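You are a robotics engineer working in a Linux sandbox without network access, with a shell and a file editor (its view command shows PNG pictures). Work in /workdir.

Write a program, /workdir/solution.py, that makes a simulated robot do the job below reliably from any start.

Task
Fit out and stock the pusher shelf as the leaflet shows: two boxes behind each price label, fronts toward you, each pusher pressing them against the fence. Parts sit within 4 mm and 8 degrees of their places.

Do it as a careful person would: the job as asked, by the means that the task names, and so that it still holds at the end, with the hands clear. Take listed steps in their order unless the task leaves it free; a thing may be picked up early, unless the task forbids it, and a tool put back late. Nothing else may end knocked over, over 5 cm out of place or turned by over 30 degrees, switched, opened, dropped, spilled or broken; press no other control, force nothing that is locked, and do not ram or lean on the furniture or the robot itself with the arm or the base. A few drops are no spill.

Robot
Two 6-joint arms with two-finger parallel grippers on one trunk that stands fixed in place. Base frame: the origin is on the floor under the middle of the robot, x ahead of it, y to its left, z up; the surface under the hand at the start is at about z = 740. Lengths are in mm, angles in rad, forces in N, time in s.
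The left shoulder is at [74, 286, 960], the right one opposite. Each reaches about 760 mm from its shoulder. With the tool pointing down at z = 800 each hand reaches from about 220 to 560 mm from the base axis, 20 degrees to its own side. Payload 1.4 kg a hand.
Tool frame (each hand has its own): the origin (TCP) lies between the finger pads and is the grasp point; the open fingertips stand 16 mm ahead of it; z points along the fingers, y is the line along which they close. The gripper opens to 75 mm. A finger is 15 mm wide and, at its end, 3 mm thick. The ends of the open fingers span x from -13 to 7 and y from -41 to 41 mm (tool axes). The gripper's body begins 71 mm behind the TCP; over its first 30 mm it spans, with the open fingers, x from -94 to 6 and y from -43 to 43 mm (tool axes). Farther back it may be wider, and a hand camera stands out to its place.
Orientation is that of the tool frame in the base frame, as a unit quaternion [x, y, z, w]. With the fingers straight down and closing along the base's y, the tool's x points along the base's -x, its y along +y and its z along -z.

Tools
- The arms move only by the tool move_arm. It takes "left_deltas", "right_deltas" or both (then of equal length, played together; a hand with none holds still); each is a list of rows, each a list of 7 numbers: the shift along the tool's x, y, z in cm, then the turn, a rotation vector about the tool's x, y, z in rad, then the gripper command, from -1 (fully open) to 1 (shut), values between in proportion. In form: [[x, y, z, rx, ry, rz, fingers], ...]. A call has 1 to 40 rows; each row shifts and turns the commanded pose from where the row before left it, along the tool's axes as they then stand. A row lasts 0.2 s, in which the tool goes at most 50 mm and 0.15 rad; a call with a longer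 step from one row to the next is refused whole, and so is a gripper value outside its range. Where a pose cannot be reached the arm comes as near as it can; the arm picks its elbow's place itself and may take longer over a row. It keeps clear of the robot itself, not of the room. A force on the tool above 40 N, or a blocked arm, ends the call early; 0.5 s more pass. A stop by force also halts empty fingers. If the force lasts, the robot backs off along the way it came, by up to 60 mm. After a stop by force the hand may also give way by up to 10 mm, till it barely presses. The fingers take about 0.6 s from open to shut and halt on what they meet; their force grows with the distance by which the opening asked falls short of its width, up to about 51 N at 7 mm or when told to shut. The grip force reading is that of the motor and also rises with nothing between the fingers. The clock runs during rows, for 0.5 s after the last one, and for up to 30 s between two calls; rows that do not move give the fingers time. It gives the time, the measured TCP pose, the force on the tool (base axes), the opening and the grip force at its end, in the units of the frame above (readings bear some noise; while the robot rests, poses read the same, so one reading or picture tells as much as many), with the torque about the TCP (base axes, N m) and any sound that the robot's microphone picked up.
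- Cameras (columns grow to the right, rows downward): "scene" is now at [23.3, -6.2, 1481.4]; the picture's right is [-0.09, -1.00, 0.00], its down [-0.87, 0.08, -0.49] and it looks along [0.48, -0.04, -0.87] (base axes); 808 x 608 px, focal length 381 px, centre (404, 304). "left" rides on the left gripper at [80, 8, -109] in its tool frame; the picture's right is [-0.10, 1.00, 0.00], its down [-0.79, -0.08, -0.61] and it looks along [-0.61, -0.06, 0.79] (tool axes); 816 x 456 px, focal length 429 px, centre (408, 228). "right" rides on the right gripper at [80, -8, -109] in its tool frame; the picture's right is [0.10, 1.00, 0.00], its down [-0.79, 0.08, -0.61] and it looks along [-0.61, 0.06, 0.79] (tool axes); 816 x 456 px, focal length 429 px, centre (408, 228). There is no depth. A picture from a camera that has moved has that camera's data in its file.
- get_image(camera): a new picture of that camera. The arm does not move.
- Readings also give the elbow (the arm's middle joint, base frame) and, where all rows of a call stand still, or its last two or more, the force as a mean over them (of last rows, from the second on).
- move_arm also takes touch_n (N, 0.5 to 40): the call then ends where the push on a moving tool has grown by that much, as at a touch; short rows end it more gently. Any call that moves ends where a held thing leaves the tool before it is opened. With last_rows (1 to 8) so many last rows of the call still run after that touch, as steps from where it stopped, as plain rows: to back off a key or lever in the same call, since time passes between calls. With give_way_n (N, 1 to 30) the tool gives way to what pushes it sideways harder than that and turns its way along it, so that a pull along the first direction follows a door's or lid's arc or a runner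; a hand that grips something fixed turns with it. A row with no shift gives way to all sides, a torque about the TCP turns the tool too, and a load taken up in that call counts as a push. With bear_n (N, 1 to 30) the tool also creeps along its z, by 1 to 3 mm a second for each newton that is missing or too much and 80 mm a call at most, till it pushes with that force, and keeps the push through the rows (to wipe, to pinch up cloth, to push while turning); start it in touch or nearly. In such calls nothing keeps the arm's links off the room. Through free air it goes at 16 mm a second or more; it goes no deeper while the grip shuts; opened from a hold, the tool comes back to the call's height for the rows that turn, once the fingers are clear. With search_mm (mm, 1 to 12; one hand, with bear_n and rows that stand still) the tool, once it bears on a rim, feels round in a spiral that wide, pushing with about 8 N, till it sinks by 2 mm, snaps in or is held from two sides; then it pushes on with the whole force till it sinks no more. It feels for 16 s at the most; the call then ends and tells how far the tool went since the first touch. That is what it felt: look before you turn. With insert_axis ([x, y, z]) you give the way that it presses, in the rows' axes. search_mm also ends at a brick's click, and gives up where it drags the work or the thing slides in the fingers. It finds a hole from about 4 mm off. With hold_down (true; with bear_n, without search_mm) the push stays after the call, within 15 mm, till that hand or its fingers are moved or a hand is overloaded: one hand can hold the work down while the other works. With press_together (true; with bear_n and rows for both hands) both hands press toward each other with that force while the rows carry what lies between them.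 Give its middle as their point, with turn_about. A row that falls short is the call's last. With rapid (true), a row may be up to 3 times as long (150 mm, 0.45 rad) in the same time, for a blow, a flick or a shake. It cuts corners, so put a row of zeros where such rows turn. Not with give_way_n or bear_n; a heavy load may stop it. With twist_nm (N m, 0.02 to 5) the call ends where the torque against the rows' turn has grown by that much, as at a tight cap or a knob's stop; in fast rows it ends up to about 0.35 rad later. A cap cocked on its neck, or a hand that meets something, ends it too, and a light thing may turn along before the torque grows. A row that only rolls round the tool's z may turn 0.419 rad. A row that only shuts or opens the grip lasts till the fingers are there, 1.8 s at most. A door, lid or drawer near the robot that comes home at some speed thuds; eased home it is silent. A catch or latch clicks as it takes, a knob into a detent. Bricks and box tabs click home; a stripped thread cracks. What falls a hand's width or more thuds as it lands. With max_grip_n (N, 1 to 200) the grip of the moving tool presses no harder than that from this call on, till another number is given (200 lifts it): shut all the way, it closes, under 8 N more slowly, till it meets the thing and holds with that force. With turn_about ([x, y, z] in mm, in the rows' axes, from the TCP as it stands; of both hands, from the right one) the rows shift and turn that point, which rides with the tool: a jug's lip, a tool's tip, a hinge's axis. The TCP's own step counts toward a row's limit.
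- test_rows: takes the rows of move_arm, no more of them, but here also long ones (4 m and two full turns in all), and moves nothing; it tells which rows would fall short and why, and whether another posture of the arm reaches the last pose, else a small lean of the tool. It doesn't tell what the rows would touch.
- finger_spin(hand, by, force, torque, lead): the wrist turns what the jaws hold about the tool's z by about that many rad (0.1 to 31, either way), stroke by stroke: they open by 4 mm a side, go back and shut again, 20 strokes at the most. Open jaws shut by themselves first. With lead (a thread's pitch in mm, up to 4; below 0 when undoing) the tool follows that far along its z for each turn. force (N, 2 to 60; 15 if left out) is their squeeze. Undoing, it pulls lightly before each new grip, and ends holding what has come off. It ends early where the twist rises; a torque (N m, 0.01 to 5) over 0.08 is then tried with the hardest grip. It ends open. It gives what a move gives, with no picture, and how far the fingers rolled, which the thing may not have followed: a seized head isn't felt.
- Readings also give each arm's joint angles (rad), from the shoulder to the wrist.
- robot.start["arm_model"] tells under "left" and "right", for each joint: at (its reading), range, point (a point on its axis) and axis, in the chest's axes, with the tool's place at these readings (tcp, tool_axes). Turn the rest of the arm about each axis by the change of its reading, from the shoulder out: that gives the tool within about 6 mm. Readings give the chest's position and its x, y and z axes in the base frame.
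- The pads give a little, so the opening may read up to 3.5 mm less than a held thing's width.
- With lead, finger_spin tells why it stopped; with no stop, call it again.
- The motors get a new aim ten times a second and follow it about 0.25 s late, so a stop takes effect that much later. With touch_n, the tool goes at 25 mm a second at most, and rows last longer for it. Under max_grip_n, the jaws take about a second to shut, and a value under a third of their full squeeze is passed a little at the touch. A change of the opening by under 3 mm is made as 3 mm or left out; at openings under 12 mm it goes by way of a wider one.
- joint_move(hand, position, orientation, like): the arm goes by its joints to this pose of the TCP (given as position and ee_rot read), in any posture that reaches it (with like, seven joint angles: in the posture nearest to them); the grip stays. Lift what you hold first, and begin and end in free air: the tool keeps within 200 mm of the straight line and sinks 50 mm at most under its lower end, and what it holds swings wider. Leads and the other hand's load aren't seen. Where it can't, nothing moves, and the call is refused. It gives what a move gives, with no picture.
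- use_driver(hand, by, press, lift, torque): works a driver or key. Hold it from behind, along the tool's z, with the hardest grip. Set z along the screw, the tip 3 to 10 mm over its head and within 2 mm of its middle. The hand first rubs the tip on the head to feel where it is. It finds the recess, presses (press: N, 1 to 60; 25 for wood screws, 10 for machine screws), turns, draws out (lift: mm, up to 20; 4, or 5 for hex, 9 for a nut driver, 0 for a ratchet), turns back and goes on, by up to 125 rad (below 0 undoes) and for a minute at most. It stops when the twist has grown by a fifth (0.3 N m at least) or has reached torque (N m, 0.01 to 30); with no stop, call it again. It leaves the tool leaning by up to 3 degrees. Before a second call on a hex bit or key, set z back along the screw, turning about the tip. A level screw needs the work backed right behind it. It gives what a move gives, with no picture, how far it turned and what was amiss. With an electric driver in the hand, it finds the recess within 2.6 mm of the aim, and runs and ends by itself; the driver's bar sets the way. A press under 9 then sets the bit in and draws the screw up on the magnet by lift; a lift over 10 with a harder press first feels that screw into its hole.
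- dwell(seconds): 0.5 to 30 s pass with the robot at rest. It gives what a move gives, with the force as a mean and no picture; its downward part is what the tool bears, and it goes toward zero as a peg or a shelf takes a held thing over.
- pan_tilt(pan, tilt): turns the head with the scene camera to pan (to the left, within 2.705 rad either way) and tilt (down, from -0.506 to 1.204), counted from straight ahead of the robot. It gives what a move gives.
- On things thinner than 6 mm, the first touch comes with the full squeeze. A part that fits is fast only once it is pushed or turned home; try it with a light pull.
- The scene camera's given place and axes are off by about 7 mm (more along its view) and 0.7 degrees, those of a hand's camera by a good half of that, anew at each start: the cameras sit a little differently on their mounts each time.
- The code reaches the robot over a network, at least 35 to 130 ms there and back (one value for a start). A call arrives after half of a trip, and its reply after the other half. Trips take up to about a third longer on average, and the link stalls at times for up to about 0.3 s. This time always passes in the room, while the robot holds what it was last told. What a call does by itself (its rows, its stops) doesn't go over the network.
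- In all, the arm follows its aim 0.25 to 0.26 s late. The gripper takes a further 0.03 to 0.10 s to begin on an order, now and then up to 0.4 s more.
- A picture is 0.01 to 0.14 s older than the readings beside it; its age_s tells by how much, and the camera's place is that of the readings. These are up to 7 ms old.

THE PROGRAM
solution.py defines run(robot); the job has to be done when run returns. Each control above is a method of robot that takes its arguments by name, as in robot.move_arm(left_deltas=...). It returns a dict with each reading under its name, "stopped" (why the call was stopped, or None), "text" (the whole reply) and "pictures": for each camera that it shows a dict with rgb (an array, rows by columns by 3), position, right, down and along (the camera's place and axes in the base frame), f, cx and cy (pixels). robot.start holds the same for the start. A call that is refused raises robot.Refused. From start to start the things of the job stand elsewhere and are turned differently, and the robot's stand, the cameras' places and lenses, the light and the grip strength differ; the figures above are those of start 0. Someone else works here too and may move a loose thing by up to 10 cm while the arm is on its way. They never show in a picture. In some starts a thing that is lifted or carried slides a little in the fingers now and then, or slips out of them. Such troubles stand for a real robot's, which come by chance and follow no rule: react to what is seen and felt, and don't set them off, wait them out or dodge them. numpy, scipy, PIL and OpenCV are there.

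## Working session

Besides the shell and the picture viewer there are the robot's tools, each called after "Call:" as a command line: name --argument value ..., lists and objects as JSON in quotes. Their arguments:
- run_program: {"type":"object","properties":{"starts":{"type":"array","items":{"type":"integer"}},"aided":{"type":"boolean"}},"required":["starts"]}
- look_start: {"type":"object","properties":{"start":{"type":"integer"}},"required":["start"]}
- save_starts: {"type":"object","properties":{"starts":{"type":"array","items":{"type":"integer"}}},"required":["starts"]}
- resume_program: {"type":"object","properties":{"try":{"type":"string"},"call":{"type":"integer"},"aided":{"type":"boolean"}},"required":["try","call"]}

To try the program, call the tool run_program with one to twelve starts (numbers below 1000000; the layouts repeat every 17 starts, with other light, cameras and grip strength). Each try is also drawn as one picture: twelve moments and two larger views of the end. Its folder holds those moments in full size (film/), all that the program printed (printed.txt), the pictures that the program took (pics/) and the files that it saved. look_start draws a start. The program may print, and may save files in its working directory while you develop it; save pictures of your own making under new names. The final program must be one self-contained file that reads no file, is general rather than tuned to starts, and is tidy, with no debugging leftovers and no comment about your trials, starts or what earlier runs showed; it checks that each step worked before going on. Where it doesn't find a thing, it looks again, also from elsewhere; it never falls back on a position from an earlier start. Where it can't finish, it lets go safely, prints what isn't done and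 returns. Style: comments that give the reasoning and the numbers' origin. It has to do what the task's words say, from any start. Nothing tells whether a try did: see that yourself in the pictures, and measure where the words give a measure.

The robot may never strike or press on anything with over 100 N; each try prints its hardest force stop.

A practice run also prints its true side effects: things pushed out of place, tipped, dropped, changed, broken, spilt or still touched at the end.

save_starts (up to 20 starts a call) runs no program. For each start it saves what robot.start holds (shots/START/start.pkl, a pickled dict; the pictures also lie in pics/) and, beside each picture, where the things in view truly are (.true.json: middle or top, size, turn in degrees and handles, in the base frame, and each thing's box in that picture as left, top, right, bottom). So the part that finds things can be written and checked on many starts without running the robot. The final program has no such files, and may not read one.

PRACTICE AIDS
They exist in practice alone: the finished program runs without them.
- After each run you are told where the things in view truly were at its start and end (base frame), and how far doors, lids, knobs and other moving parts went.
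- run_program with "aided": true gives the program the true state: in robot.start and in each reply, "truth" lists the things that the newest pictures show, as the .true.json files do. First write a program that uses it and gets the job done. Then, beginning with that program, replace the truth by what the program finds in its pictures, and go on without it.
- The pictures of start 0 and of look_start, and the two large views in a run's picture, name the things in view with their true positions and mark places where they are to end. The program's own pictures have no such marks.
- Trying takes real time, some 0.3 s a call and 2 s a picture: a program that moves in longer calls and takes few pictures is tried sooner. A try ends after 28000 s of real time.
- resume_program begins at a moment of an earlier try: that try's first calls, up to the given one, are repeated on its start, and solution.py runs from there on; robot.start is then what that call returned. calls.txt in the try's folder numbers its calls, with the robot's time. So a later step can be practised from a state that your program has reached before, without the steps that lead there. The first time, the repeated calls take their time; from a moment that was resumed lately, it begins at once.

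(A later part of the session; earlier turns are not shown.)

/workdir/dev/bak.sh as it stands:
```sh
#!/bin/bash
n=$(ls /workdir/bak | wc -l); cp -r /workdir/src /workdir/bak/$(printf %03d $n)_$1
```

Call:
run_program --starts '[199,200,201,203,204,205,206,209,210,211,214,215]' --aided false

```text
start 199: the program ran to its end; ended at 1344 s after 879 calls; force stops 0; side effects: none; picture: runs/054_start199/film.png
truly, at the start (base frame, mm): shelf divider middle [379.0, -240.0, 773.0], turned -78.0 degrees; shelf divider middle [392.0, -305.0, 773.0], turned -83.0 degrees; shelf divider middle [460.0, -363.0, 773.0], turned -88.0 degrees; shelf divider middle [344.0, -434.0, 773.0], turned -76.0 degrees; front fence middle [319.0, 3.0, 763.0], turned -90.0 degrees; rose soap box middle [262.0, 284.0, 781.0], turned -72.0 degrees; rose soap box middle [444.0, 269.0, 781.0], turned -84.0 degrees; tea soap box middle [368.0, 297.0, 781.0], turned -97.0 degrees; tea soap box middle [560.0, 371.0, 781.0], turned 115.0 degrees; plaster box middle [295.0, 451.0, 785.0], turned -110.0 degrees; plaster box middle [394.0, 449.0, 785.0], turned 26.0 degrees; price strip middle [260.0, 17.0, 755.0], turned 79.0 degrees; right pusher middle [406.0, -126.0, 788.0], slid to -0.0 (shut 0.0, open 135.0); middle pusher middle [406.0, -26.0, 788.0], slid to -0.0 (shut 0.0, open 135.0); left pusher middle [406.0, 100.0, 788.0], slid to -0.0 (shut 0.0, open 135.0)
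truly, at the end (base frame, mm): shelf divider middle [480.0, -163.0, 783.0], turned -90.0 degrees; shelf divider middle [480.0, -89.0, 783.0], turned -90.0 degrees; shelf divider middle [480.0, 37.0, 783.0], turned -90.0 degrees; shelf divider middle [480.0, 163.0, 783.0], turned 90.0 degrees; front fence middle [386.0, -1.0, 773.0], turned -90.0 degrees; rose soap box middle [452.0, 100.0, 803.0], turned -90.0 degrees; rose soap box middle [410.0, 101.0, 803.0], turned -90.0 degrees; tea soap box middle [452.0, -24.0, 803.0], turned -90.0 degrees; tea soap box middle [409.0, -28.0, 803.0], turned -90.0 degrees; plaster box middle [408.0, -126.0, 807.0], turned -90.0 degrees; plaster box middle [448.0, -125.0, 807.0], turned -90.0 degrees; price strip middle [365.0, 0.0, 765.0], turned -90.0 degrees
truly, parts that move: right pusher slides from 0 (shut) to 135 (open) mm: -0 at the start, -0 to 134.9 on the way, 72.4 at the end; middle pusher slides from 0 (shut) to 135 (open) mm: -0 at the start, -0 to 134.9 on the way, 76.5 at the end; left pusher slides from 0 (shut) to 135 (open) mm: -0 at the start, -0 to 134.9 on the way, 76.5 at the end
The shelf is fitted out and stocked.

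start 200: the program ran to its end; ended at 1204 s after 797 calls; force stops 0; side effects: none; picture: runs/054_start200/film.png
truly, at the start (base frame, mm): shelf divider middle [423.0, -276.0, 773.0], turned -84.0 degrees; shelf divider middle [413.0, -325.0, 773.0], turned -92.0 degrees; shelf divider middle [421.0, -410.0, 773.0], turned -105.0 degrees; shelf divider middle [252.0, -491.0, 773.0], turned -92.0 degrees; front fence middle [265.0, -46.0, 763.0], turned -88.0 degrees; rose soap box middle [252.0, 217.0, 781.0], turned -92.0 degrees; rose soap box middle [384.0, 210.0, 781.0], turned -91.0 degrees; tea soap box middle [323.0, 230.0, 781.0], turned -92.0 degrees; tea soap box middle [498.0, 257.0, 781.0], turned 2.0 degrees; plaster box middle [210.0, 339.0, 785.0], turned -85.0 degrees; plaster box middle [282.0, 387.0, 785.0], turned -115.0 degrees; price strip middle [222.0, -129.0, 755.0], turned -88.0 degrees; right pusher middle [356.0, -176.0, 788.0], slid to -0.0 (shut 0.0, open 135.0); left pusher middle [356.0, 50.0, 788.0], slid to -0.0 (shut 0.0, open 135.0); middle pusher middle [356.0, -76.0, 788.0], slid to -0.0 (shut 0.0, open 135.0); leaflet middle [688.0, -49.0, 873.0], turned -93.0 degrees
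truly, at the end (base frame, mm): shelf divider middle [430.0, -213.0, 783.0], turned -90.0 degrees; shelf divider middle [430.0, -13.0, 783.0], turned -90.0 degrees; shelf divider middle [430.0, 113.0, 783.0], turned -90.0 degrees; shelf divider middle [430.0, -139.0, 783.0], turned -90.0 degrees; front fence middle [336.0, -49.0, 773.0], turned -90.0 degrees; rose soap box middle [359.0, 47.0, 803.0], turned -90.0 degrees; rose soap box middle [402.0, 48.0, 803.0], turned -90.0 degrees; tea soap box middle [401.0, -75.0, 803.0], turned -90.0 degrees; tea soap box middle [359.0, -76.0, 803.0], turned -90.0 degrees; plaster box middle [398.0, -177.0, 807.0], turned -90.0 degrees; plaster box middle [358.0, -175.0, 807.0], turned -90.0 degrees; price strip middle [315.0, -50.0, 765.0], turned -90.0 degrees
truly, parts that move: right pusher slides from 0 (shut) to 135 (open) mm: -0 at the start, -0 to 135 on the way, 72.4 at the end; left pusher slides from 0 (shut) to 135 (open) mm: -0 at the start, -0 to 134.9 on the way, 76.5 at the end; middle pusher slides from 0 (shut) to 135 (open) mm: -0 at the start, -0 to 135 on the way, 76.5 at the end
The shelf is fitted out and stocked.

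start 201: the program ran to its end; ended at 1432 s after 936 calls; force stops 0; side effects: none; picture: runs/054_start201/film.png
truly, at the start (base frame, mm): shelf divider middle [436.0, -138.0, 773.0], turned -87.0 degrees; shelf divider middle [428.0, -197.0, 773.0], turned -76.0 degrees; shelf divider middle [395.0, -262.0, 773.0], turned -94.0 degrees; shelf divider middle [448.0, -340.0, 773.0], turned -114.0 degrees; front fence middle [367.0, 89.0, 763.0], turned -94.0 degrees; rose soap box middle [356.0, 361.0, 781.0], turned -95.0 degrees; rose soap box middle [497.0, 391.0, 781.0], turned -86.0 degrees; tea soap box middle [420.0, 367.0, 781.0], turned -90.0 degrees; tea soap box middle [663.0, 441.0, 781.0], turned 104.0 degrees; plaster box middle [420.0, 527.0, 785.0], turned 150.0 degrees; plaster box middle [519.0, 520.0, 785.0], turned -117.0 degrees; price strip middle [286.0, 44.0, 755.0], turned 91.0 degrees; left pusher middle [456.0, 200.0, 788.0], slid to -0.0 (shut 0.0, open 135.0); right pusher middle [456.0, -26.0, 788.0], slid to -0.0 (shut 0.0, open 135.0); middle pusher middle [456.0, 74.0, 788.0], slid to -0.0 (shut 0.0, open 135.0)
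truly, at the end (base frame, mm): shelf divider middle [530.0, 263.0, 783.0], turned -90.0 degrees; shelf divider middle [530.0, -63.0, 783.0], turned -90.0 degrees; shelf divider middle [530.0, 137.0, 783.0], turned 90.0 degrees; shelf divider middle [530.0, 11.0, 783.0], turned -90.0 degrees; front fence middle [436.0, 99.0, 773.0], turned 90.0 degrees; rose soap box middle [502.0, 198.0, 803.0], turned -90.0 degrees; rose soap box middle [460.0, 199.0, 803.0], turned -90.0 degrees; tea soap box middle [459.0, 73.0, 803.0], turned -90.0 degrees; tea soap box middle [502.0, 72.0, 803.0], turned -90.0 degrees; plaster box middle [458.0, -29.0, 807.0], turned -90.0 degrees; plaster box middle [498.0, -26.0, 807.0], turned -90.0 degrees; price strip middle [415.0, 99.0, 765.0], turned -90.0 degrees
truly, parts that move: left pusher slides from 0 (shut) to 135 (open) mm: -0 at the start, -0 to 135 on the way, 76.5 at the end; right pusher slides from 0 (shut) to 135 (open) mm: -0 at the start, -0 to 135 on the way, 72.4 at the end; middle pusher slides from 0 (shut) to 135 (open) mm: -0 at the start, -0 to 135 on the way, 76.5 at the end
The shelf is fitted out and stocked.

start 203: the program ran to its end; ended at 1398 s after 940 calls; force stops 0; side effects: none; picture: runs/054_start203/film.png
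truly, at the start (base frame, mm): shelf divider middle [576.0, -256.0, 773.0], turned -91.0 degrees; shelf divider middle [556.0, -300.0, 773.0], turned -90.0 degrees; shelf divider middle [523.0, -355.0, 773.0], turned -105.0 degrees; shelf divider middle [577.0, -470.0, 773.0], turned -98.0 degrees; front fence middle [422.0, 17.0, 763.0], turned -90.0 degrees; rose soap box middle [372.0, 252.0, 781.0], turned -86.0 degrees; rose soap box middle [540.0, 315.0, 781.0], turned -89.0 degrees; tea soap box middle [459.0, 282.0, 781.0], turned 66.0 degrees; tea soap box middle [715.0, 287.0, 781.0], turned 87.0 degrees; plaster box middle [460.0, 452.0, 785.0], turned -124.0 degrees; plaster box middle [619.0, 385.0, 785.0], turned -122.0 degrees; price strip middle [362.0, -164.0, 755.0], turned -80.0 degrees; right pusher middle [506.0, -126.0, 788.0], slid to -0.0 (shut 0.0, open 135.0); middle pusher middle [506.0, -26.0, 788.0], slid to -0.0 (shut 0.0, open 135.0); left pusher middle [506.0, 100.0, 788.0], slid to -0.0 (shut 0.0, open 135.0)
truly, at the end (base frame, mm): shelf divider middle [580.0, -163.0, 783.0], turned -90.0 degrees; shelf divider middle [580.0, -89.0, 783.0], turned -90.0 degrees; shelf divider middle [580.0, 163.0, 783.0], turned 90.0 degrees; shelf divider middle [580.0, 36.0, 783.0], turned -90.0 degrees; front fence middle [486.0, -1.0, 773.0], turned -90.0 degrees; rose soap box middle [510.0, 98.0, 803.0], turned -90.0 degrees; rose soap box middle [552.0, 97.0, 803.0], turned -90.0 degrees; tea soap box middle [509.0, -24.0, 803.0], turned -90.0 degrees; tea soap box middle [551.0, -28.0, 803.0], turned -90.0 degrees; plaster box middle [508.0, -129.0, 807.0], turned -90.0 degrees; plaster box middle [548.0, -124.0, 807.0], turned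 -90.0 degrees; price strip middle [465.0, 0.0, 765.0], turned -90.0 degrees
truly, parts that move: right pusher slides from 0 (shut) to 135 (open) mm: -0 at the start, -0 to 135 on the way, 72.4 at the end; middle pusher slides from 0 (shut) to 135 (open) mm: -0 at the start, -0 to 135 on the way, 76.5 at the end; left pusher slides from 0 (shut) to 135 (open) mm: -0 at the start, -0 to 135 on the way, 76.5 at the end
back plaster box: the fingers met something
The shelf is fitted out and stocked.

start 204: the program ran to its end; ended at 1267 s after 816 calls; force stops 0; side effects: none; picture: runs/054_start204/film.png
truly, at the start (base frame, mm): shelf divider middle [461.0, -290.0, 773.0], turned -95.0 degrees; shelf divider middle [360.0, -353.0, 773.0], turned -80.0 degrees; shelf divider middle [430.0, -412.0, 773.0], turned -87.0 degrees; shelf divider middle [427.0, -508.0, 773.0], turned -80.0 degrees; front fence middle [381.0, -72.0, 763.0], turned -89.0 degrees; rose soap box middle [302.0, 168.0, 781.0], turned -88.0 degrees; rose soap box middle [491.0, 240.0, 781.0], turned -101.0 degrees; tea soap box middle [377.0, 250.0, 781.0], turned -82.0 degrees; tea soap box middle [641.0, 254.0, 781.0], turned 92.0 degrees; plaster box middle [431.0, 363.0, 785.0], turned -84.0 degrees; plaster box middle [555.0, 397.0, 785.0], turned -116.0 degrees; price strip middle [314.0, -143.0, 755.0], turned -95.0 degrees; right pusher middle [456.0, -176.0, 788.0], slid to -0.0 (shut 0.0, open 135.0); middle pusher middle [456.0, -76.0, 788.0], slid to -0.0 (shut 0.0, open 135.0); left pusher middle [456.0, 50.0, 788.0], slid to -0.0 (shut 0.0, open 135.0)
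truly, at the end (base frame, mm): shelf divider middle [530.0, -13.0, 783.0], turned -90.0 degrees; shelf divider middle [530.0, -213.0, 783.0], turned -90.0 degrees; shelf divider middle [530.0, -139.0, 783.0], turned -90.0 degrees; shelf divider middle [530.0, 113.0, 783.0], turned -90.0 degrees; front fence middle [436.0, -50.0, 773.0], turned -90.0 degrees; rose soap box middle [459.0, 50.0, 803.0], turned -90.0 degrees; rose soap box middle [502.0, 50.0, 803.0], turned -90.0 degrees; tea soap box middle [459.0, -79.0, 803.0], turned -90.0 degrees; tea soap box middle [501.0, -76.0, 803.0], turned -90.0 degrees; plaster box middle [458.0, -176.0, 807.0], turned -90.0 degrees; plaster box middle [498.0, -175.0, 807.0], turned -90.0 degrees; price strip middle [415.0, -50.0, 765.0], turned -90.0 degrees
truly, parts that move: right pusher slides from 0 (shut) to 135 (open) mm: -0 at the start, -0 to 135 on the way, 72.4 at the end; middle pusher slides from 0 (shut) to 135 (open) mm: -0 at the start, -0 to 135 on the way, 76.5 at the end; left pusher slides from 0 (shut) to 135 (open) mm: -0 at the start, -0 to 134.9 on the way, 76.5 at the end
The shelf is fitted out and stocked.

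start 205: the program ran to its end; ended at 1473 s after 881 calls; force stops 0; side effects: none; picture: runs/054_start205/film.png
truly, at the start (base frame, mm): shelf divider middle [525.0, -135.0, 773.0], turned -105.0 degrees; shelf divider middle [586.0, -219.0, 773.0], turned -88.0 degrees; shelf divider middle [408.0, -242.0, 773.0], turned -68.0 degrees; shelf divider middle [585.0, -344.0, 773.0], turned -90.0 degrees; front fence middle [392.0, 151.0, 763.0], turned -87.0 degrees; rose soap box middle [369.0, 401.0, 781.0], turned -62.0 degrees; rose soap box middle [562.0, 401.0, 781.0], turned -89.0 degrees; tea soap box middle [470.0, 364.0, 781.0], turned -80.0 degrees; tea soap box middle [662.0, 416.0, 781.0], turned -60.0 degrees; plaster box middle [446.0, 546.0, 785.0], turned -114.0 degrees; plaster box middle [567.0, 565.0, 785.0], turned -87.0 degrees; price strip middle [334.0, 14.0, 755.0], turned 87.0 degrees; right pusher middle [506.0, -26.0, 788.0], slid to -0.0 (shut 0.0, open 135.0); middle pusher middle [506.0, 74.0, 788.0], slid to -0.0 (shut 0.0, open 135.0); left pusher middle [506.0, 200.0, 788.0], slid to -0.0 (shut 0.0, open 135.0)
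truly, at the end (base frame, mm): shelf divider middle [580.0, 263.0, 783.0], turned -90.0 degrees; shelf divider middle [580.0, -63.0, 783.0], turned -90.0 degrees; shelf divider middle [580.0, 137.0, 783.0], turned 90.0 degrees; shelf divider middle [580.0, 11.0, 783.0], turned -90.0 degrees; front fence middle [486.0, 100.0, 773.0], turned -90.0 degrees; rose soap box middle [509.0, 200.0, 803.0], turned -90.0 degrees; rose soap box middle [552.0, 197.0, 803.0], turned -90.0 degrees; tea soap box middle [509.0, 76.0, 803.0], turned -90.0 degrees; tea soap box middle [551.0, 73.0, 803.0], turned -90.0 degrees; plaster box middle [508.0, -28.0, 807.0], turned -90.0 degrees; plaster box middle [548.0, -26.0, 807.0], turned -90.0 degrees; price strip middle [465.0, 100.0, 765.0], turned -90.0 degrees
truly, parts that move: right pusher slides from 0 (shut) to 135 (open) mm: -0 at the start, -0 to 135 on the way, 72.4 at the end; middle pusher slides from 0 (shut) to 135 (open) mm: -0 at the start, -0 to 135 on the way, 76.5 at the end; left pusher slides from 0 (shut) to 135 (open) mm: -0 at the start, -0 to 135 on the way, 76.5 at the end
The shelf is fitted out and stocked.

start 206: the program ran to its end; ended at 1264 s after 797 calls; force stops 0; side effects: none; picture: runs/054_start206/film.png
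truly, at the start (base frame, mm): shelf divider middle [433.0, -164.0, 773.0], turned -87.0 degrees; shelf divider middle [300.0, -256.0, 773.0], turned -102.0 degrees; shelf divider middle [502.0, -287.0, 773.0], turned -92.0 degrees; shelf divider middle [508.0, -402.0, 773.0], turned -114.0 degrees; front fence middle [296.0, 124.0, 763.0], turned -87.0 degrees; rose soap box middle [269.0, 379.0, 781.0], turned -89.0 degrees; rose soap box middle [441.0, 330.0, 781.0], turned -83.0 degrees; tea soap box middle [359.0, 316.0, 781.0], turned -88.0 degrees; tea soap box middle [553.0, 352.0, 781.0], turned -92.0 degrees; plaster box middle [362.0, 482.0, 785.0], turned -91.0 degrees; plaster box middle [485.0, 474.0, 785.0], turned -94.0 degrees; price strip middle [235.0, -26.0, 755.0], turned -89.0 degrees; right pusher middle [406.0, -76.0, 788.0], slid to -0.0 (shut 0.0, open 135.0); middle pusher middle [406.0, 24.0, 788.0], slid to -0.0 (shut 0.0, open 135.0); left pusher middle [406.0, 150.0, 788.0], slid to -0.0 (shut 0.0, open 135.0)
truly, at the end (base frame, mm): shelf divider middle [480.0, 213.0, 783.0], turned -90.0 degrees; shelf divider middle [480.0, -113.0, 783.0], turned -90.0 degrees; shelf divider middle [480.0, -39.0, 783.0], turned -90.0 degrees; shelf divider middle [480.0, 87.0, 783.0], turned -90.0 degrees; front fence middle [386.0, 50.0, 773.0], turned -90.0 degrees; rose soap box middle [451.0, 149.0, 803.0], turned -90.0 degrees; rose soap box middle [409.0, 151.0, 803.0], turned -90.0 degrees; tea soap box middle [409.0, 25.0, 803.0], turned -90.0 degrees; tea soap box middle [451.0, 25.0, 803.0], turned -90.0 degrees; plaster box middle [408.0, -78.0, 807.0], turned -90.0 degrees; plaster box middle [448.0, -78.0, 807.0], turned -90.0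 degrees; price strip middle [365.0, 50.0, 765.0], turned -90.0 degrees
truly, parts that move: right pusher slides from 0 (shut) to 135 (open) mm: -0 at the start, -0 to 135 on the way, 72.4 at the end; middle pusher slides from 0 (shut) to 135 (open) mm: -0 at the start, -0 to 135 on the way, 76.5 at the end; left pusher slides from 0 (shut) to 135 (open) mm: -0 at the start, -0 to 135 on the way, 76.5 at the end
The shelf is fitted out and stocked.

start 209: the program ran to its end; ended at 1476 s after 929 calls; force stops 0; side effects: none; picture: runs/054_start209/film.png
truly, at the start (base frame, mm): shelf divider middle [566.0, -184.0, 773.0], turned -104.0 degrees; shelf divider middle [432.0, -254.0, 773.0], turned -97.0 degrees; shelf divider middle [526.0, -300.0, 773.0], turned -90.0 degrees; shelf divider middle [605.0, -410.0, 773.0], turned -96.0 degrees; front fence middle [384.0, -28.0, 763.0], turned -90.0 degrees; rose soap box middle [367.0, 363.0, 781.0], turned -85.0 degrees; rose soap box middle [559.0, 319.0, 781.0], turned 91.0 degrees; tea soap box middle [448.0, 318.0, 781.0], turned -93.0 degrees; tea soap box middle [670.0, 322.0, 781.0], turned -82.0 degrees; plaster box middle [437.0, 506.0, 785.0], turned -78.0 degrees; plaster box middle [631.0, 444.0, 785.0], turned -91.0 degrees; price strip middle [323.0, 117.0, 755.0], turned 84.0 degrees; right pusher middle [506.0, -76.0, 788.0], slid to -0.0 (shut 0.0, open 135.0); middle pusher middle [506.0, 24.0, 788.0], slid to -0.0 (shut 0.0, open 135.0); left pusher middle [506.0, 150.0, 788.0], slid to -0.0 (shut 0.0, open 135.0)
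truly, at the end (base frame, mm): shelf divider middle [580.0, -113.0, 783.0], turned -90.0 degrees; shelf divider middle [580.0, 213.0, 783.0], turned 90.0 degrees; shelf divider middle [580.0, -39.0, 783.0], turned -90.0 degrees; shelf divider middle [581.0, 87.0, 783.0], turned -90.0 degrees; front fence middle [486.0, 50.0, 773.0], turned 90.0 degrees; rose soap box middle [510.0, 151.0, 803.0], turned -90.0 degrees; rose soap box middle [552.0, 149.0, 803.0], turned -90.0 degrees; tea soap box middle [509.0, 23.0, 803.0], turned -90.0 degrees; tea soap box middle [552.0, 25.0, 803.0], turned -90.0 degrees; plaster box middle [508.0, -76.0, 807.0], turned -90.0 degrees; plaster box middle [548.0, -75.0, 807.0], turned -90.0 degrees; price strip middle [465.0, 49.0, 765.0], turned -90.0 degrees
truly, parts that move: right pusher slides from 0 (shut) to 135 (open) mm: -0 at the start, -0 to 134.9 on the way, 72.4 at the end; middle pusher slides from 0 (shut) to 135 (open) mm: -0 at the start, -0 to 134.9 on the way, 76.5 at the end; left pusher slides from 0 (shut) to 135 (open) mm: -0 at the start, -0 to 134.9 on the way, 76.5 at the end
front tea box: the tea is not where it was
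The shelf is fitted out and stocked.

start 210: the program ran to its end; ended at 1332 s after 831 calls; force stops 0; side effects: none; picture: runs/054_start210/film.png
truly, at the start (base frame, mm): shelf divider middle [426.0, -339.0, 773.0], turned -88.0 degrees; shelf divider middle [415.0, -406.0, 773.0], turned -91.0 degrees; shelf divider middle [501.0, -449.0, 773.0], turned -89.0 degrees; shelf divider middle [408.0, -548.0, 773.0], turned -101.0 degrees; front fence middle [371.0, -85.0, 763.0], turned -95.0 degrees; rose soap box middle [356.0, 204.0, 781.0], turned -90.0 degrees; rose soap box middle [491.0, 166.0, 781.0], turned -94.0 degrees; tea soap box middle [428.0, 206.0, 781.0], turned -90.0 degrees; tea soap box middle [596.0, 205.0, 781.0], turned 68.0 degrees; plaster box middle [435.0, 356.0, 785.0], turned -76.0 degrees; plaster box middle [621.0, 337.0, 785.0], turned -100.0 degrees; price strip middle [327.0, -62.0, 755.0], turned -90.0 degrees; right pusher middle [456.0, -226.0, 788.0], slid to -0.0 (shut 0.0, open 135.0); middle pusher middle [456.0, -126.0, 788.0], slid to -0.0 (shut 0.0, open 135.0); left pusher middle [456.0, 0.0, 788.0], slid to -0.0 (shut 0.0, open 135.0); leaflet middle [762.0, -232.0, 873.0], turned -104.0 degrees
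truly, at the end (base frame, mm): shelf divider middle [530.0, -263.0, 783.0], turned -90.0 degrees; shelf divider middle [530.0, -189.0, 783.0], turned -90.0 degrees; shelf divider middle [530.0, 63.0, 783.0], turned -90.0 degrees; shelf divider middle [530.0, -63.0, 783.0], turned -90.0 degrees; front fence middle [436.0, -101.0, 773.0], turned -90.0 degrees; rose soap box middle [459.0, -3.0, 803.0], turned -90.0 degrees; rose soap box middle [502.0, 3.0, 803.0], turned -90.0 degrees; tea soap box middle [459.0, -126.0, 803.0], turned -90.0 degrees; tea soap box middle [501.0, -124.0, 803.0], turned -90.0 degrees; plaster box middle [458.0, -227.0, 807.0], turned -90.0 degrees; plaster box middle [498.0, -224.0, 807.0], turned -90.0 degrees; price strip middle [415.0, -100.0, 765.0], turned -90.0 degrees
truly, parts that move: right pusher slides from 0 (shut) to 135 (open) mm: -0 at the start, -0 to 135 on the way, 72.4 at the end; middle pusher slides from 0 (shut) to 135 (open) mm: -0 at the start, -0 to 135 on the way, 76.5 at the end; left pusher slides from 0 (shut) to 135 (open) mm: -0 at the start, -0 to 134.8 on the way, 76.5 at the end
The shelf is fitted out and stocked.

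start 211: the program ran to its end; ended at 1534 s after 974 calls; force stops 0; side effects: none; picture: runs/054_start211/film.png
truly, at the start (base frame, mm): shelf divider middle [576.0, -231.0, 773.0], turned -79.0 degrees; shelf divider middle [571.0, -309.0, 773.0], turned -94.0 degrees; shelf divider middle [472.0, -359.0, 773.0], turned -92.0 degrees; shelf divider middle [530.0, -443.0, 773.0], turned -66.0 degrees; front fence middle [426.0, -33.0, 763.0], turned -92.0 degrees; rose soap box middle [359.0, 276.0, 781.0], turned -76.0 degrees; rose soap box middle [536.0, 297.0, 781.0], turned -83.0 degrees; tea soap box middle [445.0, 286.0, 781.0], turned -80.0 degrees; tea soap box middle [709.0, 312.0, 781.0], turned -117.0 degrees; plaster box middle [399.0, 421.0, 785.0], turned -89.0 degrees; plaster box middle [579.0, 429.0, 785.0], turned -95.0 degrees; price strip middle [337.0, -26.0, 755.0], turned 87.0 degrees; right pusher middle [506.0, -126.0, 788.0], slid to -0.0 (shut 0.0, open 135.0); middle pusher middle [506.0, -26.0, 788.0], slid to -0.0 (shut 0.0, open 135.0); left pusher middle [506.0, 100.0, 788.0], slid to -0.0 (shut 0.0, open 135.0)
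truly, at the end (base frame, mm): shelf divider middle [580.0, -163.0, 783.0], turned -90.0 degrees; shelf divider middle [580.0, -89.0, 783.0], turned -90.0 degrees; shelf divider middle [580.0, 163.0, 783.0], turned 90.0 degrees; shelf divider middle [580.0, 37.0, 783.0], turned -90.0 degrees; front fence middle [486.0, 0.0, 773.0], turned -90.0 degrees; rose soap box middle [509.0, 101.0, 803.0], turned -90.0 degrees; rose soap box middle [552.0, 100.0, 803.0], turned -90.0 degrees; tea soap box middle [509.0, -27.0, 803.0], turned -90.0 degrees; tea soap box middle [551.0, -27.0, 803.0], turned -90.0 degrees; plaster box middle [508.0, -129.0, 807.0], turned -90.0 degrees; plaster box middle [548.0, -125.0, 807.0], turned -90.0 degrees; price strip middle [465.0, 1.0, 765.0], turned -90.0 degrees
truly, parts that move: right pusher slides from 0 (shut) to 135 (open) mm: -0 at the start, -0 to 135 on the way, 72.4 at the end; middle pusher slides from 0 (shut) to 135 (open) mm: -0 at the start, -0 to 135 on the way, 76.5 at the end; left pusher slides from 0 (shut) to 135 (open) mm: -0 at the start, -0 to 135 on the way, 76.5 at the end
back tea box: the fingers met something
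The shelf is fitted out and stocked.

start 214: the program ran to its end; ended at 869 s after 451 calls; force stops 0; side effects: none; picture: runs/054_start214/film.png
truly, at the start (base frame, mm): shelf divider middle [469.0, -314.0, 773.0], turned -94.0 degrees; shelf divider middle [527.0, -397.0, 773.0], turned -72.0 degrees; shelf divider middle [494.0, -476.0, 773.0], turned -88.0 degrees; shelf divider middle [559.0, -563.0, 773.0], turned -70.0 degrees; front fence middle [406.0, -99.0, 763.0], turned -82.0 degrees; rose soap box middle [378.0, 149.0, 781.0], turned -106.0 degrees; rose soap box middle [552.0, 197.0, 781.0], turned -80.0 degrees; tea soap box middle [469.0, 182.0, 781.0], turned -94.0 degrees; tea soap box middle [651.0, 233.0, 781.0], turned 94.0 degrees; plaster box middle [469.0, 351.0, 785.0], turned 169.0 degrees; plaster box middle [562.0, 340.0, 785.0], turned -98.0 degrees; price strip middle [325.0, -217.0, 755.0], turned 88.0 degrees; right pusher middle [506.0, -226.0, 788.0], slid to -0.0 (shut 0.0, open 135.0); middle pusher middle [506.0, -126.0, 788.0], slid to -0.0 (shut 0.0, open 135.0); left pusher middle [506.0, 0.0, 788.0], slid to -0.0 (shut 0.0, open 135.0)
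truly, at the end (base frame, mm): shelf divider middle [580.0, -189.0, 783.0], turned -90.0 degrees; shelf divider middle [580.0, -263.0, 783.0], turned -90.0 degrees; shelf divider middle [580.0, -63.0, 783.0], turned -90.0 degrees; shelf divider middle [580.0, 63.0, 783.0], turned -90.0 degrees; front fence middle [373.0, -100.0, 745.0], turned -82.0 degrees; rose soap box middle [378.0, 149.0, 781.0], turned -106.0 degrees; rose soap box middle [552.0, 197.0, 781.0], turned -80.0 degrees; tea soap box middle [469.0, 182.0, 781.0], turned -94.0 degrees; tea soap box middle [651.0, 233.0, 781.0], turned 94.0 degrees; plaster box middle [469.0, 351.0, 785.0], turned 169.0 degrees; plaster box middle [562.0, 340.0, 785.0], turned -98.0 degrees; price strip middle [325.0, -217.0, 755.0], turned 88.0 degrees
truly, parts that move: right pusher slides from 0 (shut) to 135 (open) mm: -0 at the start, -0 to -0 on the way, -0 at the end; middle pusher slides from 0 (shut) to 135 (open) mm: -0 at the start, -0 to -0 on the way, -0 at the end; left pusher slides from 0 (shut) to 135 (open) mm: -0 at the start, -0 to -0 on the way, -0 at the end
fence: the fence has slipped out of the fingers
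looking round: not found standing on the table: fence
looking round: not found standing on the table: fence
looking round: not found standing on the table: fence
Not done: fence, price strip, lock the rose pusher, lock the tea pusher, lock the plaster pusher, front tea box, front plaster box, front rose box, back tea box, back plaster box, back rose box, release the rose pusher, release the tea pusher, release the plaster pusher

start 215: the program ran to its end; ended at 1469 s after 893 calls; force stops 0; side effects: none; picture: runs/054_start215/film.png
truly, at the start (base frame, mm): shelf divider middle [460.0, -208.0, 773.0], turned -92.0 degrees; shelf divider middle [495.0, -247.0, 773.0], turned -93.0 degrees; shelf divider middle [451.0, -305.0, 773.0], turned -102.0 degrees; shelf divider middle [505.0, -381.0, 773.0], turned -99.0 degrees; front fence middle [407.0, 22.0, 763.0], turned -85.0 degrees; rose soap box middle [364.0, 312.0, 781.0], turned -105.0 degrees; rose soap box middle [548.0, 319.0, 781.0], turned -96.0 degrees; tea soap box middle [455.0, 322.0, 781.0], turned -75.0 degrees; tea soap box middle [668.0, 318.0, 781.0], turned -13.0 degrees; plaster box middle [365.0, 475.0, 785.0], turned -60.0 degrees; plaster box middle [534.0, 455.0, 785.0], turned -63.0 degrees; price strip middle [332.0, 39.0, 755.0], turned -91.0 degrees; right pusher middle [506.0, -76.0, 788.0], slid to -0.0 (shut 0.0, open 135.0); middle pusher middle [506.0, 24.0, 788.0], slid to -0.0 (shut 0.0, open 135.0); left pusher middle [506.0, 150.0, 788.0], slid to -0.0 (shut 0.0, open 135.0)
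truly, at the end (base frame, mm): shelf divider middle [579.0, -113.0, 783.0], turned -90.0 degrees; shelf divider middle [580.0, 87.0, 783.0], turned 90.0 degrees; shelf divider middle [580.0, 213.0, 783.0], turned 90.0 degrees; shelf divider middle [580.0, -39.0, 783.0], turned -90.0 degrees; front fence middle [486.0, 50.0, 773.0], turned -90.0 degrees; rose soap box middle [552.0, 150.0, 803.0], turned -90.0 degrees; rose soap box middle [510.0, 152.0, 803.0], turned -90.0 degrees; tea soap box middle [509.0, 22.0, 803.0], turned -90.0 degrees; tea soap box middle [551.0, 24.0, 803.0], turned -90.0 degrees; plaster box middle [508.0, -75.0, 807.0], turned -90.0 degrees; plaster box middle [548.0, -76.0, 807.0], turned -90.0 degrees; price strip middle [465.0, 49.0, 765.0], turned -90.0 degrees
truly, parts that move: right pusher slides from 0 (shut) to 135 (open) mm: -0 at the start, -0 to 135 on the way, 72.4 at the end; middle pusher slides from 0 (shut) to 135 (open) mm: -0 at the start, -0 to 134.9 on the way, 76.5 at the end; left pusher slides from 0 (shut) to 135 (open) mm: -0 at the start, -0 to 135 on the way, 76.5 at the end
The shelf is fitted out and stocked.
```

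View /workdir/runs/054_start214/film.png

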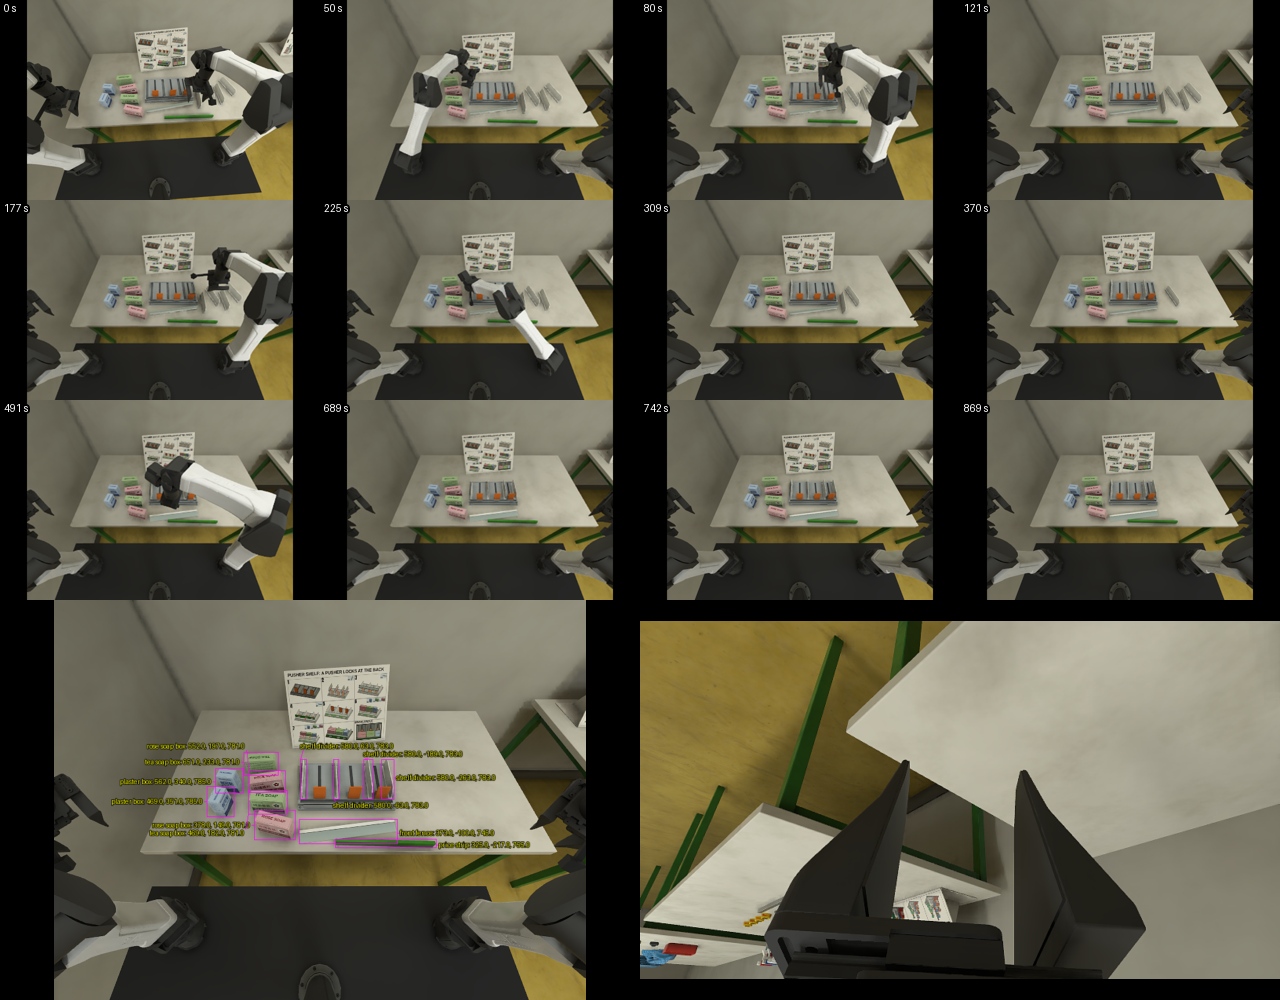

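```bash
cd /workdir; cp solution.py bak/solution_r054.py; dev/bak.sh r054; tail -60 runs/054_start214/calls.txt | cut -c1-220; ls runs/054_start214/pics | tail -30; wc -l src/*.py
```

```text
392 733.1 s get_image
393 734.2 s move_arm
394 735.4 s move_arm
395 736.4 s move_arm
396 740.6 s move_arm
397 741.4 s move_arm
398 742.2 s move_arm
399 742.3 s get_image
400 751.6 s move_arm
401 752.4 s move_arm
402 752.5 s get_image
403 758.7 s move_arm
404 759.5 s move_arm
405 762.2 s move_arm
406 763.0 s move_arm
407 763.1 s get_image
408 766.2 s move_arm
409 767.0 s move_arm
410 772.5 s move_arm
411 773.3 s move_arm
412 773.4 s get_image
413 779.7 s move_arm
414 780.5 s move_arm
415 786.1 s move_arm
416 786.9 s move_arm
417 787.0 s get_image
418 793.0 s move_arm
419 793.8 s move_arm
420 797.9 s move_arm
421 798.7 s move_arm
422 798.8 s get_image
423 807.5 s move_arm
424 808.3 s move_arm
425 808.4 s get_image
426 814.6 s move_arm
427 815.5 s move_arm
428 821.0 s move_arm
429 821.9 s move_arm
430 821.9 s get_image
431 828.2 s move_arm
432 829.0 s move_arm
433 834.1 s move_arm
434 834.9 s move_arm
435 835.7 s move_arm
436 835.8 s get_image
437 841.8 s move_arm
438 842.6 s move_arm
439 847.8 s move_arm
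440 848.6 s move_arm
441 848.7 s get_image
442 854.2 s move_arm
443 855.0 s move_arm
444 859.2 s move_arm
445 860.0 s move_arm
446 860.1 s get_image
447 861.3 s move_arm
448 862.5 s move_arm
449 863.5 s move_arm
450 867.7 s move_arm
451 868.5 s move_arm
417_left.json
417_left.png
422_right.json
422_right.png
427_left.json
427_left.png
433_right.json
433_right.png
440_scene.json
440_scene.png
443_right.json
443_right.png
448_left.json
448_left.png
453_right.json
453_right.png
459_left.json
459_left.png
464_right.json
464_right.png
467_right.json
467_right.png
472_left.json
472_left.png
479_right.json
479_right.png
484_left.json
484_left.png
489_right.json
489_right.png
   154 src/a_geometry.py
   154 src/b_shapes.py
   290 src/c_vision.py
   245 src/d_arm.py
   466 src/e_planning.py
   356 src/f_finding.py
   652 src/g_job.py
  2317 total
```

```bash
cd /workdir; cat src/a_geometry.py src/b_shapes.py
```

```text
"""Fit out and stock the pusher shelf.

The leaflet's steps: four dividers, the fence, the price strip, the pushers back until they lock,
a first row of boxes, a second row, and the pushers let forward against the boxes.

The parts fit with about 1 mm of play while the arms' readings are off by up to 10 mm and
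6 degrees, so everything rests on matching the edges of known shapes in the pictures. The shelf
is the reference: each arm learns its own errors from looks at it.
Lengths are in mm. A pose is a 4x4 matrix; a twist is a shift followed by a rotation vector.
"""
import collections
import contextlib
import copy
import functools
import itertools

import cv2
import numpy as np
from scipy.ndimage import binary_erosion, gaussian_filter, maximum_filter
from scipy.spatial import ConvexHull
from scipy.spatial.transform import Rotation

DEG = np.pi / 180
TABLE = 740.0                                   # height of the table top
SIDE = {"left": 1, "right": -1}


# ------------------------------------------------------------------ poses

def pose(p=(0, 0, 0), R=np.eye(3)):
    p, R = np.asarray(p, float), np.asarray(R, float)
    T = np.zeros(np.broadcast_shapes(p.shape[:-1], R.shape[:-2]) + (4, 4))
    T[..., :3, :3], T[..., :3, 3], T[..., 3, 3] = R, p, 1
    return T


def shift(x=0, y=0, z=0):
    return pose(np.stack(np.broadcast_arrays(x, y, z), -1))


def turn(axis, angle):
    """Rotation about x, y or z (0, 1, 2); the angle may be an array."""
    T = pose(np.zeros(np.shape(angle) + (3,)))
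    i, j = (axis + 1) % 3, (axis + 2) % 3
    T[..., i, i] = T[..., j, j] = np.cos(angle)
    T[..., j, i], T[..., i, j] = np.sin(angle), -np.sin(angle)
    return T


def inv(T):
    R = np.swapaxes(T[..., :3, :3], -1, -2)
    return pose(-(R @ T[..., :3, 3:])[..., 0], R)


def put(T, points):
    return points @ T[:3, :3].T + T[:3, 3]


def put_all(poses, points):
    return points @ np.swapaxes(poses[..., :3, :3], -1, -2) + poses[..., None, :3, 3]


def in_parts(function, poses):
    """A function's values for many poses, worked out a few hundred at a time to save memory."""
    return np.concatenate([function(part) for part in np.array_split(poses, len(poses) // 500 + 1)])


def twist(v):
    return pose(v[:3], Rotation.from_rotvec(v[3:]).as_matrix())


def untwist(T):
    return np.r_[T[:3, 3], Rotation.from_matrix(T[:3, :3]).as_rotvec()]


def blend(A, B, share):
    return A @ twist(untwist(inv(A) @ B) * share)


def spread(mm, degrees):
    """Covariance of a twist from its standard deviations."""
    return np.diag(np.r_[np.broadcast_to(mm, 3), np.broadcast_to(degrees, 3) * DEG] ** 2)


def standing(x, y, yaw, z=TABLE):
    return shift(x, y, z) @ turn(2, yaw)


def yaw_of(T):
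    return np.arctan2(T[..., 1, 0], T[..., 0, 0])


DOWN = turn(1, np.pi)                           # fingers down, closing along y


# ------------------------------------------------------------------ arm kinematics
# Link lengths and ranges are those of robot.start["arm_model"], without its locked third joint.

Q_LOW = np.array([-2.58, -1.535, 0.24, -1.535, 0.035, -2.059])   # the elbow is straight at 0.24
Q_HIGH = np.array([3.01, 2.059, 3.054, 1.535, 3.106, 2.059])
UPPER_ARM, FOREARM, ELBOW_BEND = 264.0, np.hypot(245, 60), np.arctan2(60, 245)
WRIST_DROP = 74.0
TCP = np.array([44.0, 0, 166.3])                # from the wrist's last two axes, in tool axes


def links(side, q):
    """Poses of shoulder, elbow, wrist and tool for the joint angles q."""
    q = np.moveaxis(np.asarray(q, float), -1, 0)
    shoulder = shift(60, 300 * side, 960) @ turn(2, -side * q[0]) @ shift(x=20) @ turn(1, q[1])
    elbow = shoulder @ shift(z=UPPER_ARM) @ turn(1, q[2] - np.pi / 2)
    wrist = elbow @ shift(245, 0, 60) @ turn(1, q[3] - np.pi / 2)
    tool = (wrist @ shift(z=-WRIST_DROP) @ turn(0, side * (q[4] - np.pi / 2))
            @ turn(2, side * q[5]) @ DOWN @ shift(*TCP))
    return shoulder, elbow, wrist, tool


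def solve_joints(side, T):
    """Joint angles for tool poses, elbow up. Out of reach the elbow falls below its range."""
    w = (T @ np.r_[-TCP, 1])[..., :3] - [60, 300 * side, 960]
    swing = np.arctan2(w[..., 1], w[..., 0])
    M = turn(2, -swing) @ T @ DOWN
    pitch = np.arctan2(M[..., 0, 2], M[..., 2, 2])
    r = np.hypot(w[..., 0], w[..., 1]) - 20 + WRIST_DROP * np.sin(pitch)
    z = w[..., 2] + WRIST_DROP * np.cos(pitch)
    d = np.hypot(r, z)
    inner = np.clip((UPPER_ARM ** 2 + FOREARM ** 2 - d * d) / (2 * UPPER_ARM * FOREARM), -1, 1)
    bend = np.pi - np.arccos(inner)
    lift = np.arctan2(r, z) - np.arctan2(FOREARM * np.sin(bend), UPPER_ARM + FOREARM * np.cos(bend))
    elbow = bend + ELBOW_BEND - np.maximum(d - UPPER_ARM - FOREARM, 0) / 100
    return np.stack([-side * swing, lift, elbow, pitch + np.pi - lift - elbow,
                     np.pi / 2 - side * np.arcsin(np.clip(M[..., 1, 2], -1, 1)),
                     side * np.arctan2(M[..., 1, 0], M[..., 1, 1])], -1)


def joint_room(q):
    """Angle left to the nearest joint limit. A nearly straight elbow steers badly."""
    room = np.minimum(q - Q_LOW, Q_HIGH - q)
    return np.minimum(room.min(-1), room[..., 2] - 0.25)


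def gravity_torques(side, q, load):
    """Torques (N m) on the joints from estimated link masses and the load (kg) in the fingers."""
    shoulder, elbow, wrist, tool = links(side, q)
    s, e, w, t = (T[..., :3, 3] for T in (shoulder, elbow, wrist, tool))
    hand = (tool @ [-40, 0, -110, 1])[..., :3]
    masses = [(1.2, (s + e) / 2), (1.0, (e + w) / 2), (0.4, w), (0.9, hand), (load, t)]
    pivot = (wrist @ [0, 0, -WRIST_DROP, 1])[..., :3]
    joints = [(s, shoulder[..., :3, 1]), (e, shoulder[..., :3, 1]), (w, shoulder[..., :3, 1]),
              (pivot, side * wrist[..., :3, 0])]
    torques = np.zeros(np.shape(q))
    for k, (point, axis) in enumerate(joints):
        lever = sum(m * (c - point) for m, c in masses[min(k, 3):])
        torques[..., k + 1] = 9.81e-3 * (lever[..., 0] * axis[..., 1] - lever[..., 1] * axis[..., 0])
    return torques


# ------------------------------------------------------------------ shapes

def block(x, y, z):
    return np.array(list(itertools.product(x, y, z)), float)


def across(outline, y):
    """Prism from an outline in x and z."""
    return np.array([(x, side, z) for x, z in outline for side in y], float)


class Shape:
    """A union of convex solids, each given by its corners. Faces of one tint that lie flush
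    show no edge between them."""

    def __init__(self, solids, tints=None):
        planes, first, edges, tint, count = [], [], [], [], 0
        for k, corners in enumerate(solids):
            faces = ConvexHull(corners).equations
            faces = faces[np.unique(faces.round(4) + 0.0, axis=0, return_index=True)[1]]
            on = (np.abs(corners @ faces[:, :3].T + faces[:, 3]) < 1e-3).astype(int)
            edges += list(np.argwhere(np.triu(on @ on.T >= 2, 1)) + count)
            first.append(len(planes))
            planes += list(faces)
            tint += [tints[k] if tints else 0] * len(faces)
            count += len(corners)
        self.solids, self.corners = solids, np.vstack(solids)
        self.planes, self.first, self.edges, self.tint = map(np.array, (planes, first, edges, tint))
        spans = np.abs(np.diff(self.corners[self.edges], axis=1)[:, 0])
        self.lengthwise = spans[:, 0] > 0.9 * np.linalg.norm(spans, axis=1)
        self.owner = np.searchsorted(self.first, np.arange(len(planes)), "right") - 1
        self.low, self.high = self.corners.min(0), self.corners.max(0)

    def hit(self, origin, rays):
        """How far along each ray the shape is met (inf: not at all), and on which face."""
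        depth, face = np.full(len(rays), np.inf), np.zeros(len(rays), int)
        a, b = ((bound - origin) / (rays + 1e-12) for bound in (self.low - 1, self.high + 1))
        near = np.nonzero(np.minimum(a, b).max(1) < np.maximum(a, b).min(1))[0]
        if len(near):
            slope = rays[near] @ self.planes[:, :3].T + 1e-12
            reach = -(self.planes[:, :3] @ origin + self.planes[:, 3]) / slope
            inward = np.where(slope < 0, reach, -np.inf)
            enter = np.maximum.reduceat(inward, self.first, 1)
            leave = np.minimum.reduceat(np.where(slope > 0, reach, np.inf), self.first, 1)
            enter[(enter > leave) | (enter < 0)] = np.inf
            depth[near] = enter.min(1)
            face[near] = np.where(self.owner == enter.argmin(1)[:, None], inward, -np.inf).argmax(1)
        return depth, face


# The kit's measures come from fitting these shapes to close pictures from all sides.
# Shelf axes: x away from the robot, y to the left, the origin on the table.
FLOOR, DECK = 10.0, 22.0                        # heights of the slots' floor and of the lanes
POCKET_X, POCKET_YS = 74, (163, 37, -89, -163)
FENCE_X, RIB_X = -19.2, -41.15
FENCE_FACE = FENCE_X + 1.8                      # where the boxes' fronts end up
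LANES = {"rose": 100, "tea": -26, "plaster": -126}   # as the price labels read from the left
PUSHER_X, PUSHER_LOCK = -7.65, 134.5            # its plate at rest, and its way to the lock


def shelf_shape():
    wide, high = (-179.2, 179.2), (FLOOR, DECK)
    solids = [block((-48, 166.7), wide, (0, FLOOR)),
              block((RIB_X - 1, RIB_X + 1), (-160, 160), (FLOOR, 26.8))]
    solids += [block(x, wide, high) for x in ((-31.2, -26.4), (-12, -9.1), (156.7, 166.7))]
    solids += [block((-26.4, -12), (170.6 * s, 179.2 * s), high) for s in (-1, 1)]
    rims = [wide[1]] + [y + 9.4 * s for y in POCKET_YS for s in (1, -1)] + [wide[0]]
    solids += [block((-9.1, 156.7), rims[k:k + 2], high) for k in range(0, 10, 2)]
    tracks = [block((-7, 153.7), (y - 5.9, y + 5.9), (DECK - 1, DECK + 0.05)) for y in LANES.values()]
    return Shape(solids + tracks, [0] * len(solids) + [1] * 3)


def pusher_shape():
    angles = (np.arange(8) + 0.5) * np.pi / 4
    spring = across(np.c_[15.45 + 12.1 * np.cos(angles), 39.5 + 12.1 * np.sin(angles)], (-10, 10))
    return Shape([block((-2.35, 2.35), (-21.4, 21.4), (23, 93.7)),
                  block((2.35, 31.35), (-15.9, 15.9), (23, 26.8)), spring], [0, 0, 1])


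def slab(length, thickness, z):
    return block((-length / 2, length / 2), (-thickness / 2, thickness / 2), z)


# Loose things stand on z = 0 with their length along x; a printed front faces their -y.
SHAPES = {
    "shelf": shelf_shape(),
    "pusher": pusher_shape(),
    "leaflet": Shape([np.array([(x, y + back, z) for x in (-211, 211) for back in (0, 1)
                                for y, z in ((-84.4, 1), (66, 263))], float)]),
    "divider": Shape([slab(163, 16, (0, 12)),
                      across([(-80, 12), (80, 12), (80, 50), (66, 66), (-66, 66), (-80, 50)],
                             (-1.45, 1.45))]),
    "fence": Shape([slab(340, 12, (0, 12)), slab(340, 3.6, (12, 46))]),
    "strip": Shape([slab(328, 10.8, (0, 30))]),
    "rose": Shape([slab(118, 42, (0, 82))]),
    "tea": Shape([slab(118, 42, (0, 82))]),
    "plaster": Shape([slab(66, 40, (0, 90))]),
    # What has fallen flat lies with its foot toward its -y.
    "fallen strip": Shape([slab(328, 30, (0, 10.8))]),
    "fallen rose": Shape([slab(118, 82, (0, 42))]),
    "fallen tea": Shape([slab(118, 82, (0, 42))]),
    "fallen plaster": Shape([slab(66, 90, (0, 40))]),
}

# How things go in: the height of the rim above their seat, the height below which an end is surely
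# in (the soft arm's readings sink up to 6 mm into what they press on), 1 if the ends go inside the
# rim and -1 if over it, and the pitch (degrees) that keeps one end above the rim as the other enters.
SEATS = {"divider": (12, 6.5, 1, 5.5), "fence": (12, 6.5, 1, 2.8), "strip": (17, 7.5, -1, 3.2),
         "rose": (54, 48.5, 1, 8), "tea": (54, 48.5, 1, 8), "plaster": (54, 48.5, 1, 13)}

# Sections of a finger from the tip up: z, x range, y range outward from the pad's tip.
FINGER = [(14.8, (-5.6, 6.5), (0, 2.8)), (-12.1, (-29.3, 6.6), (0.8, 7.5)),
          (-48, (-52, 6.8), (1.9, 22.3)), (-63, (-92, 6.8), (2.3, 22.5))]


def stocked_travel(lane):
    """How far back two boxes that stand against the fence hold their pusher."""
    return FENCE_FACE + 4 * SHAPES[lane].high[1] - SHAPES["pusher"].low[0] - PUSHER_X


def finger_solids(opening):
    solids = []
    for s in (-1, 1):
        rings = [block(x, s * (opening / 2 + np.array(y)), [z]) for z, x, y in FINGER]
        solids += [np.vstack(rings[k:k + 2]) for k in range(3)]
    return solids


def hand_solids(opening):
    """Fingers, their slides, the gripper's body, its motor and the camera on its stick."""
    half = opening / 2 + 23
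    return finger_solids(opening) + [
        block((-94, 7), (-half, half), (-72, -54)), block((-94, 6), (-43, 43), (-101, -71)),
        block((-78, -10), (-34, 34), (-170, -101)), block((-10, 75), (-14, 14), (-128, -112)),
        block((68, 108), (-24, 24), (-140, -98))]


class Thing:
    """A shape at a pose T. C is the covariance of a twist in its own axes; None: it is fixed."""

    def __init__(self, kind, T, C=None, shape=None):
        self.kind, self.T, self.C, self.shape = kind, T, C, shape or SHAPES[kind]
        self.item = kind.removeprefix("fallen ")                # what it is, however it lies
        self.home = None                        # the step that has put it in its place
        self.inspected = False                  # whether a hand's camera has confirmed place and front

    def become(self, kind, T):
        self.kind, self.shape, self.T = kind, SHAPES[kind], T

    @property
    def on_shelf(self):
        return self.T[2, 3] > TABLE + FLOOR / 2
```

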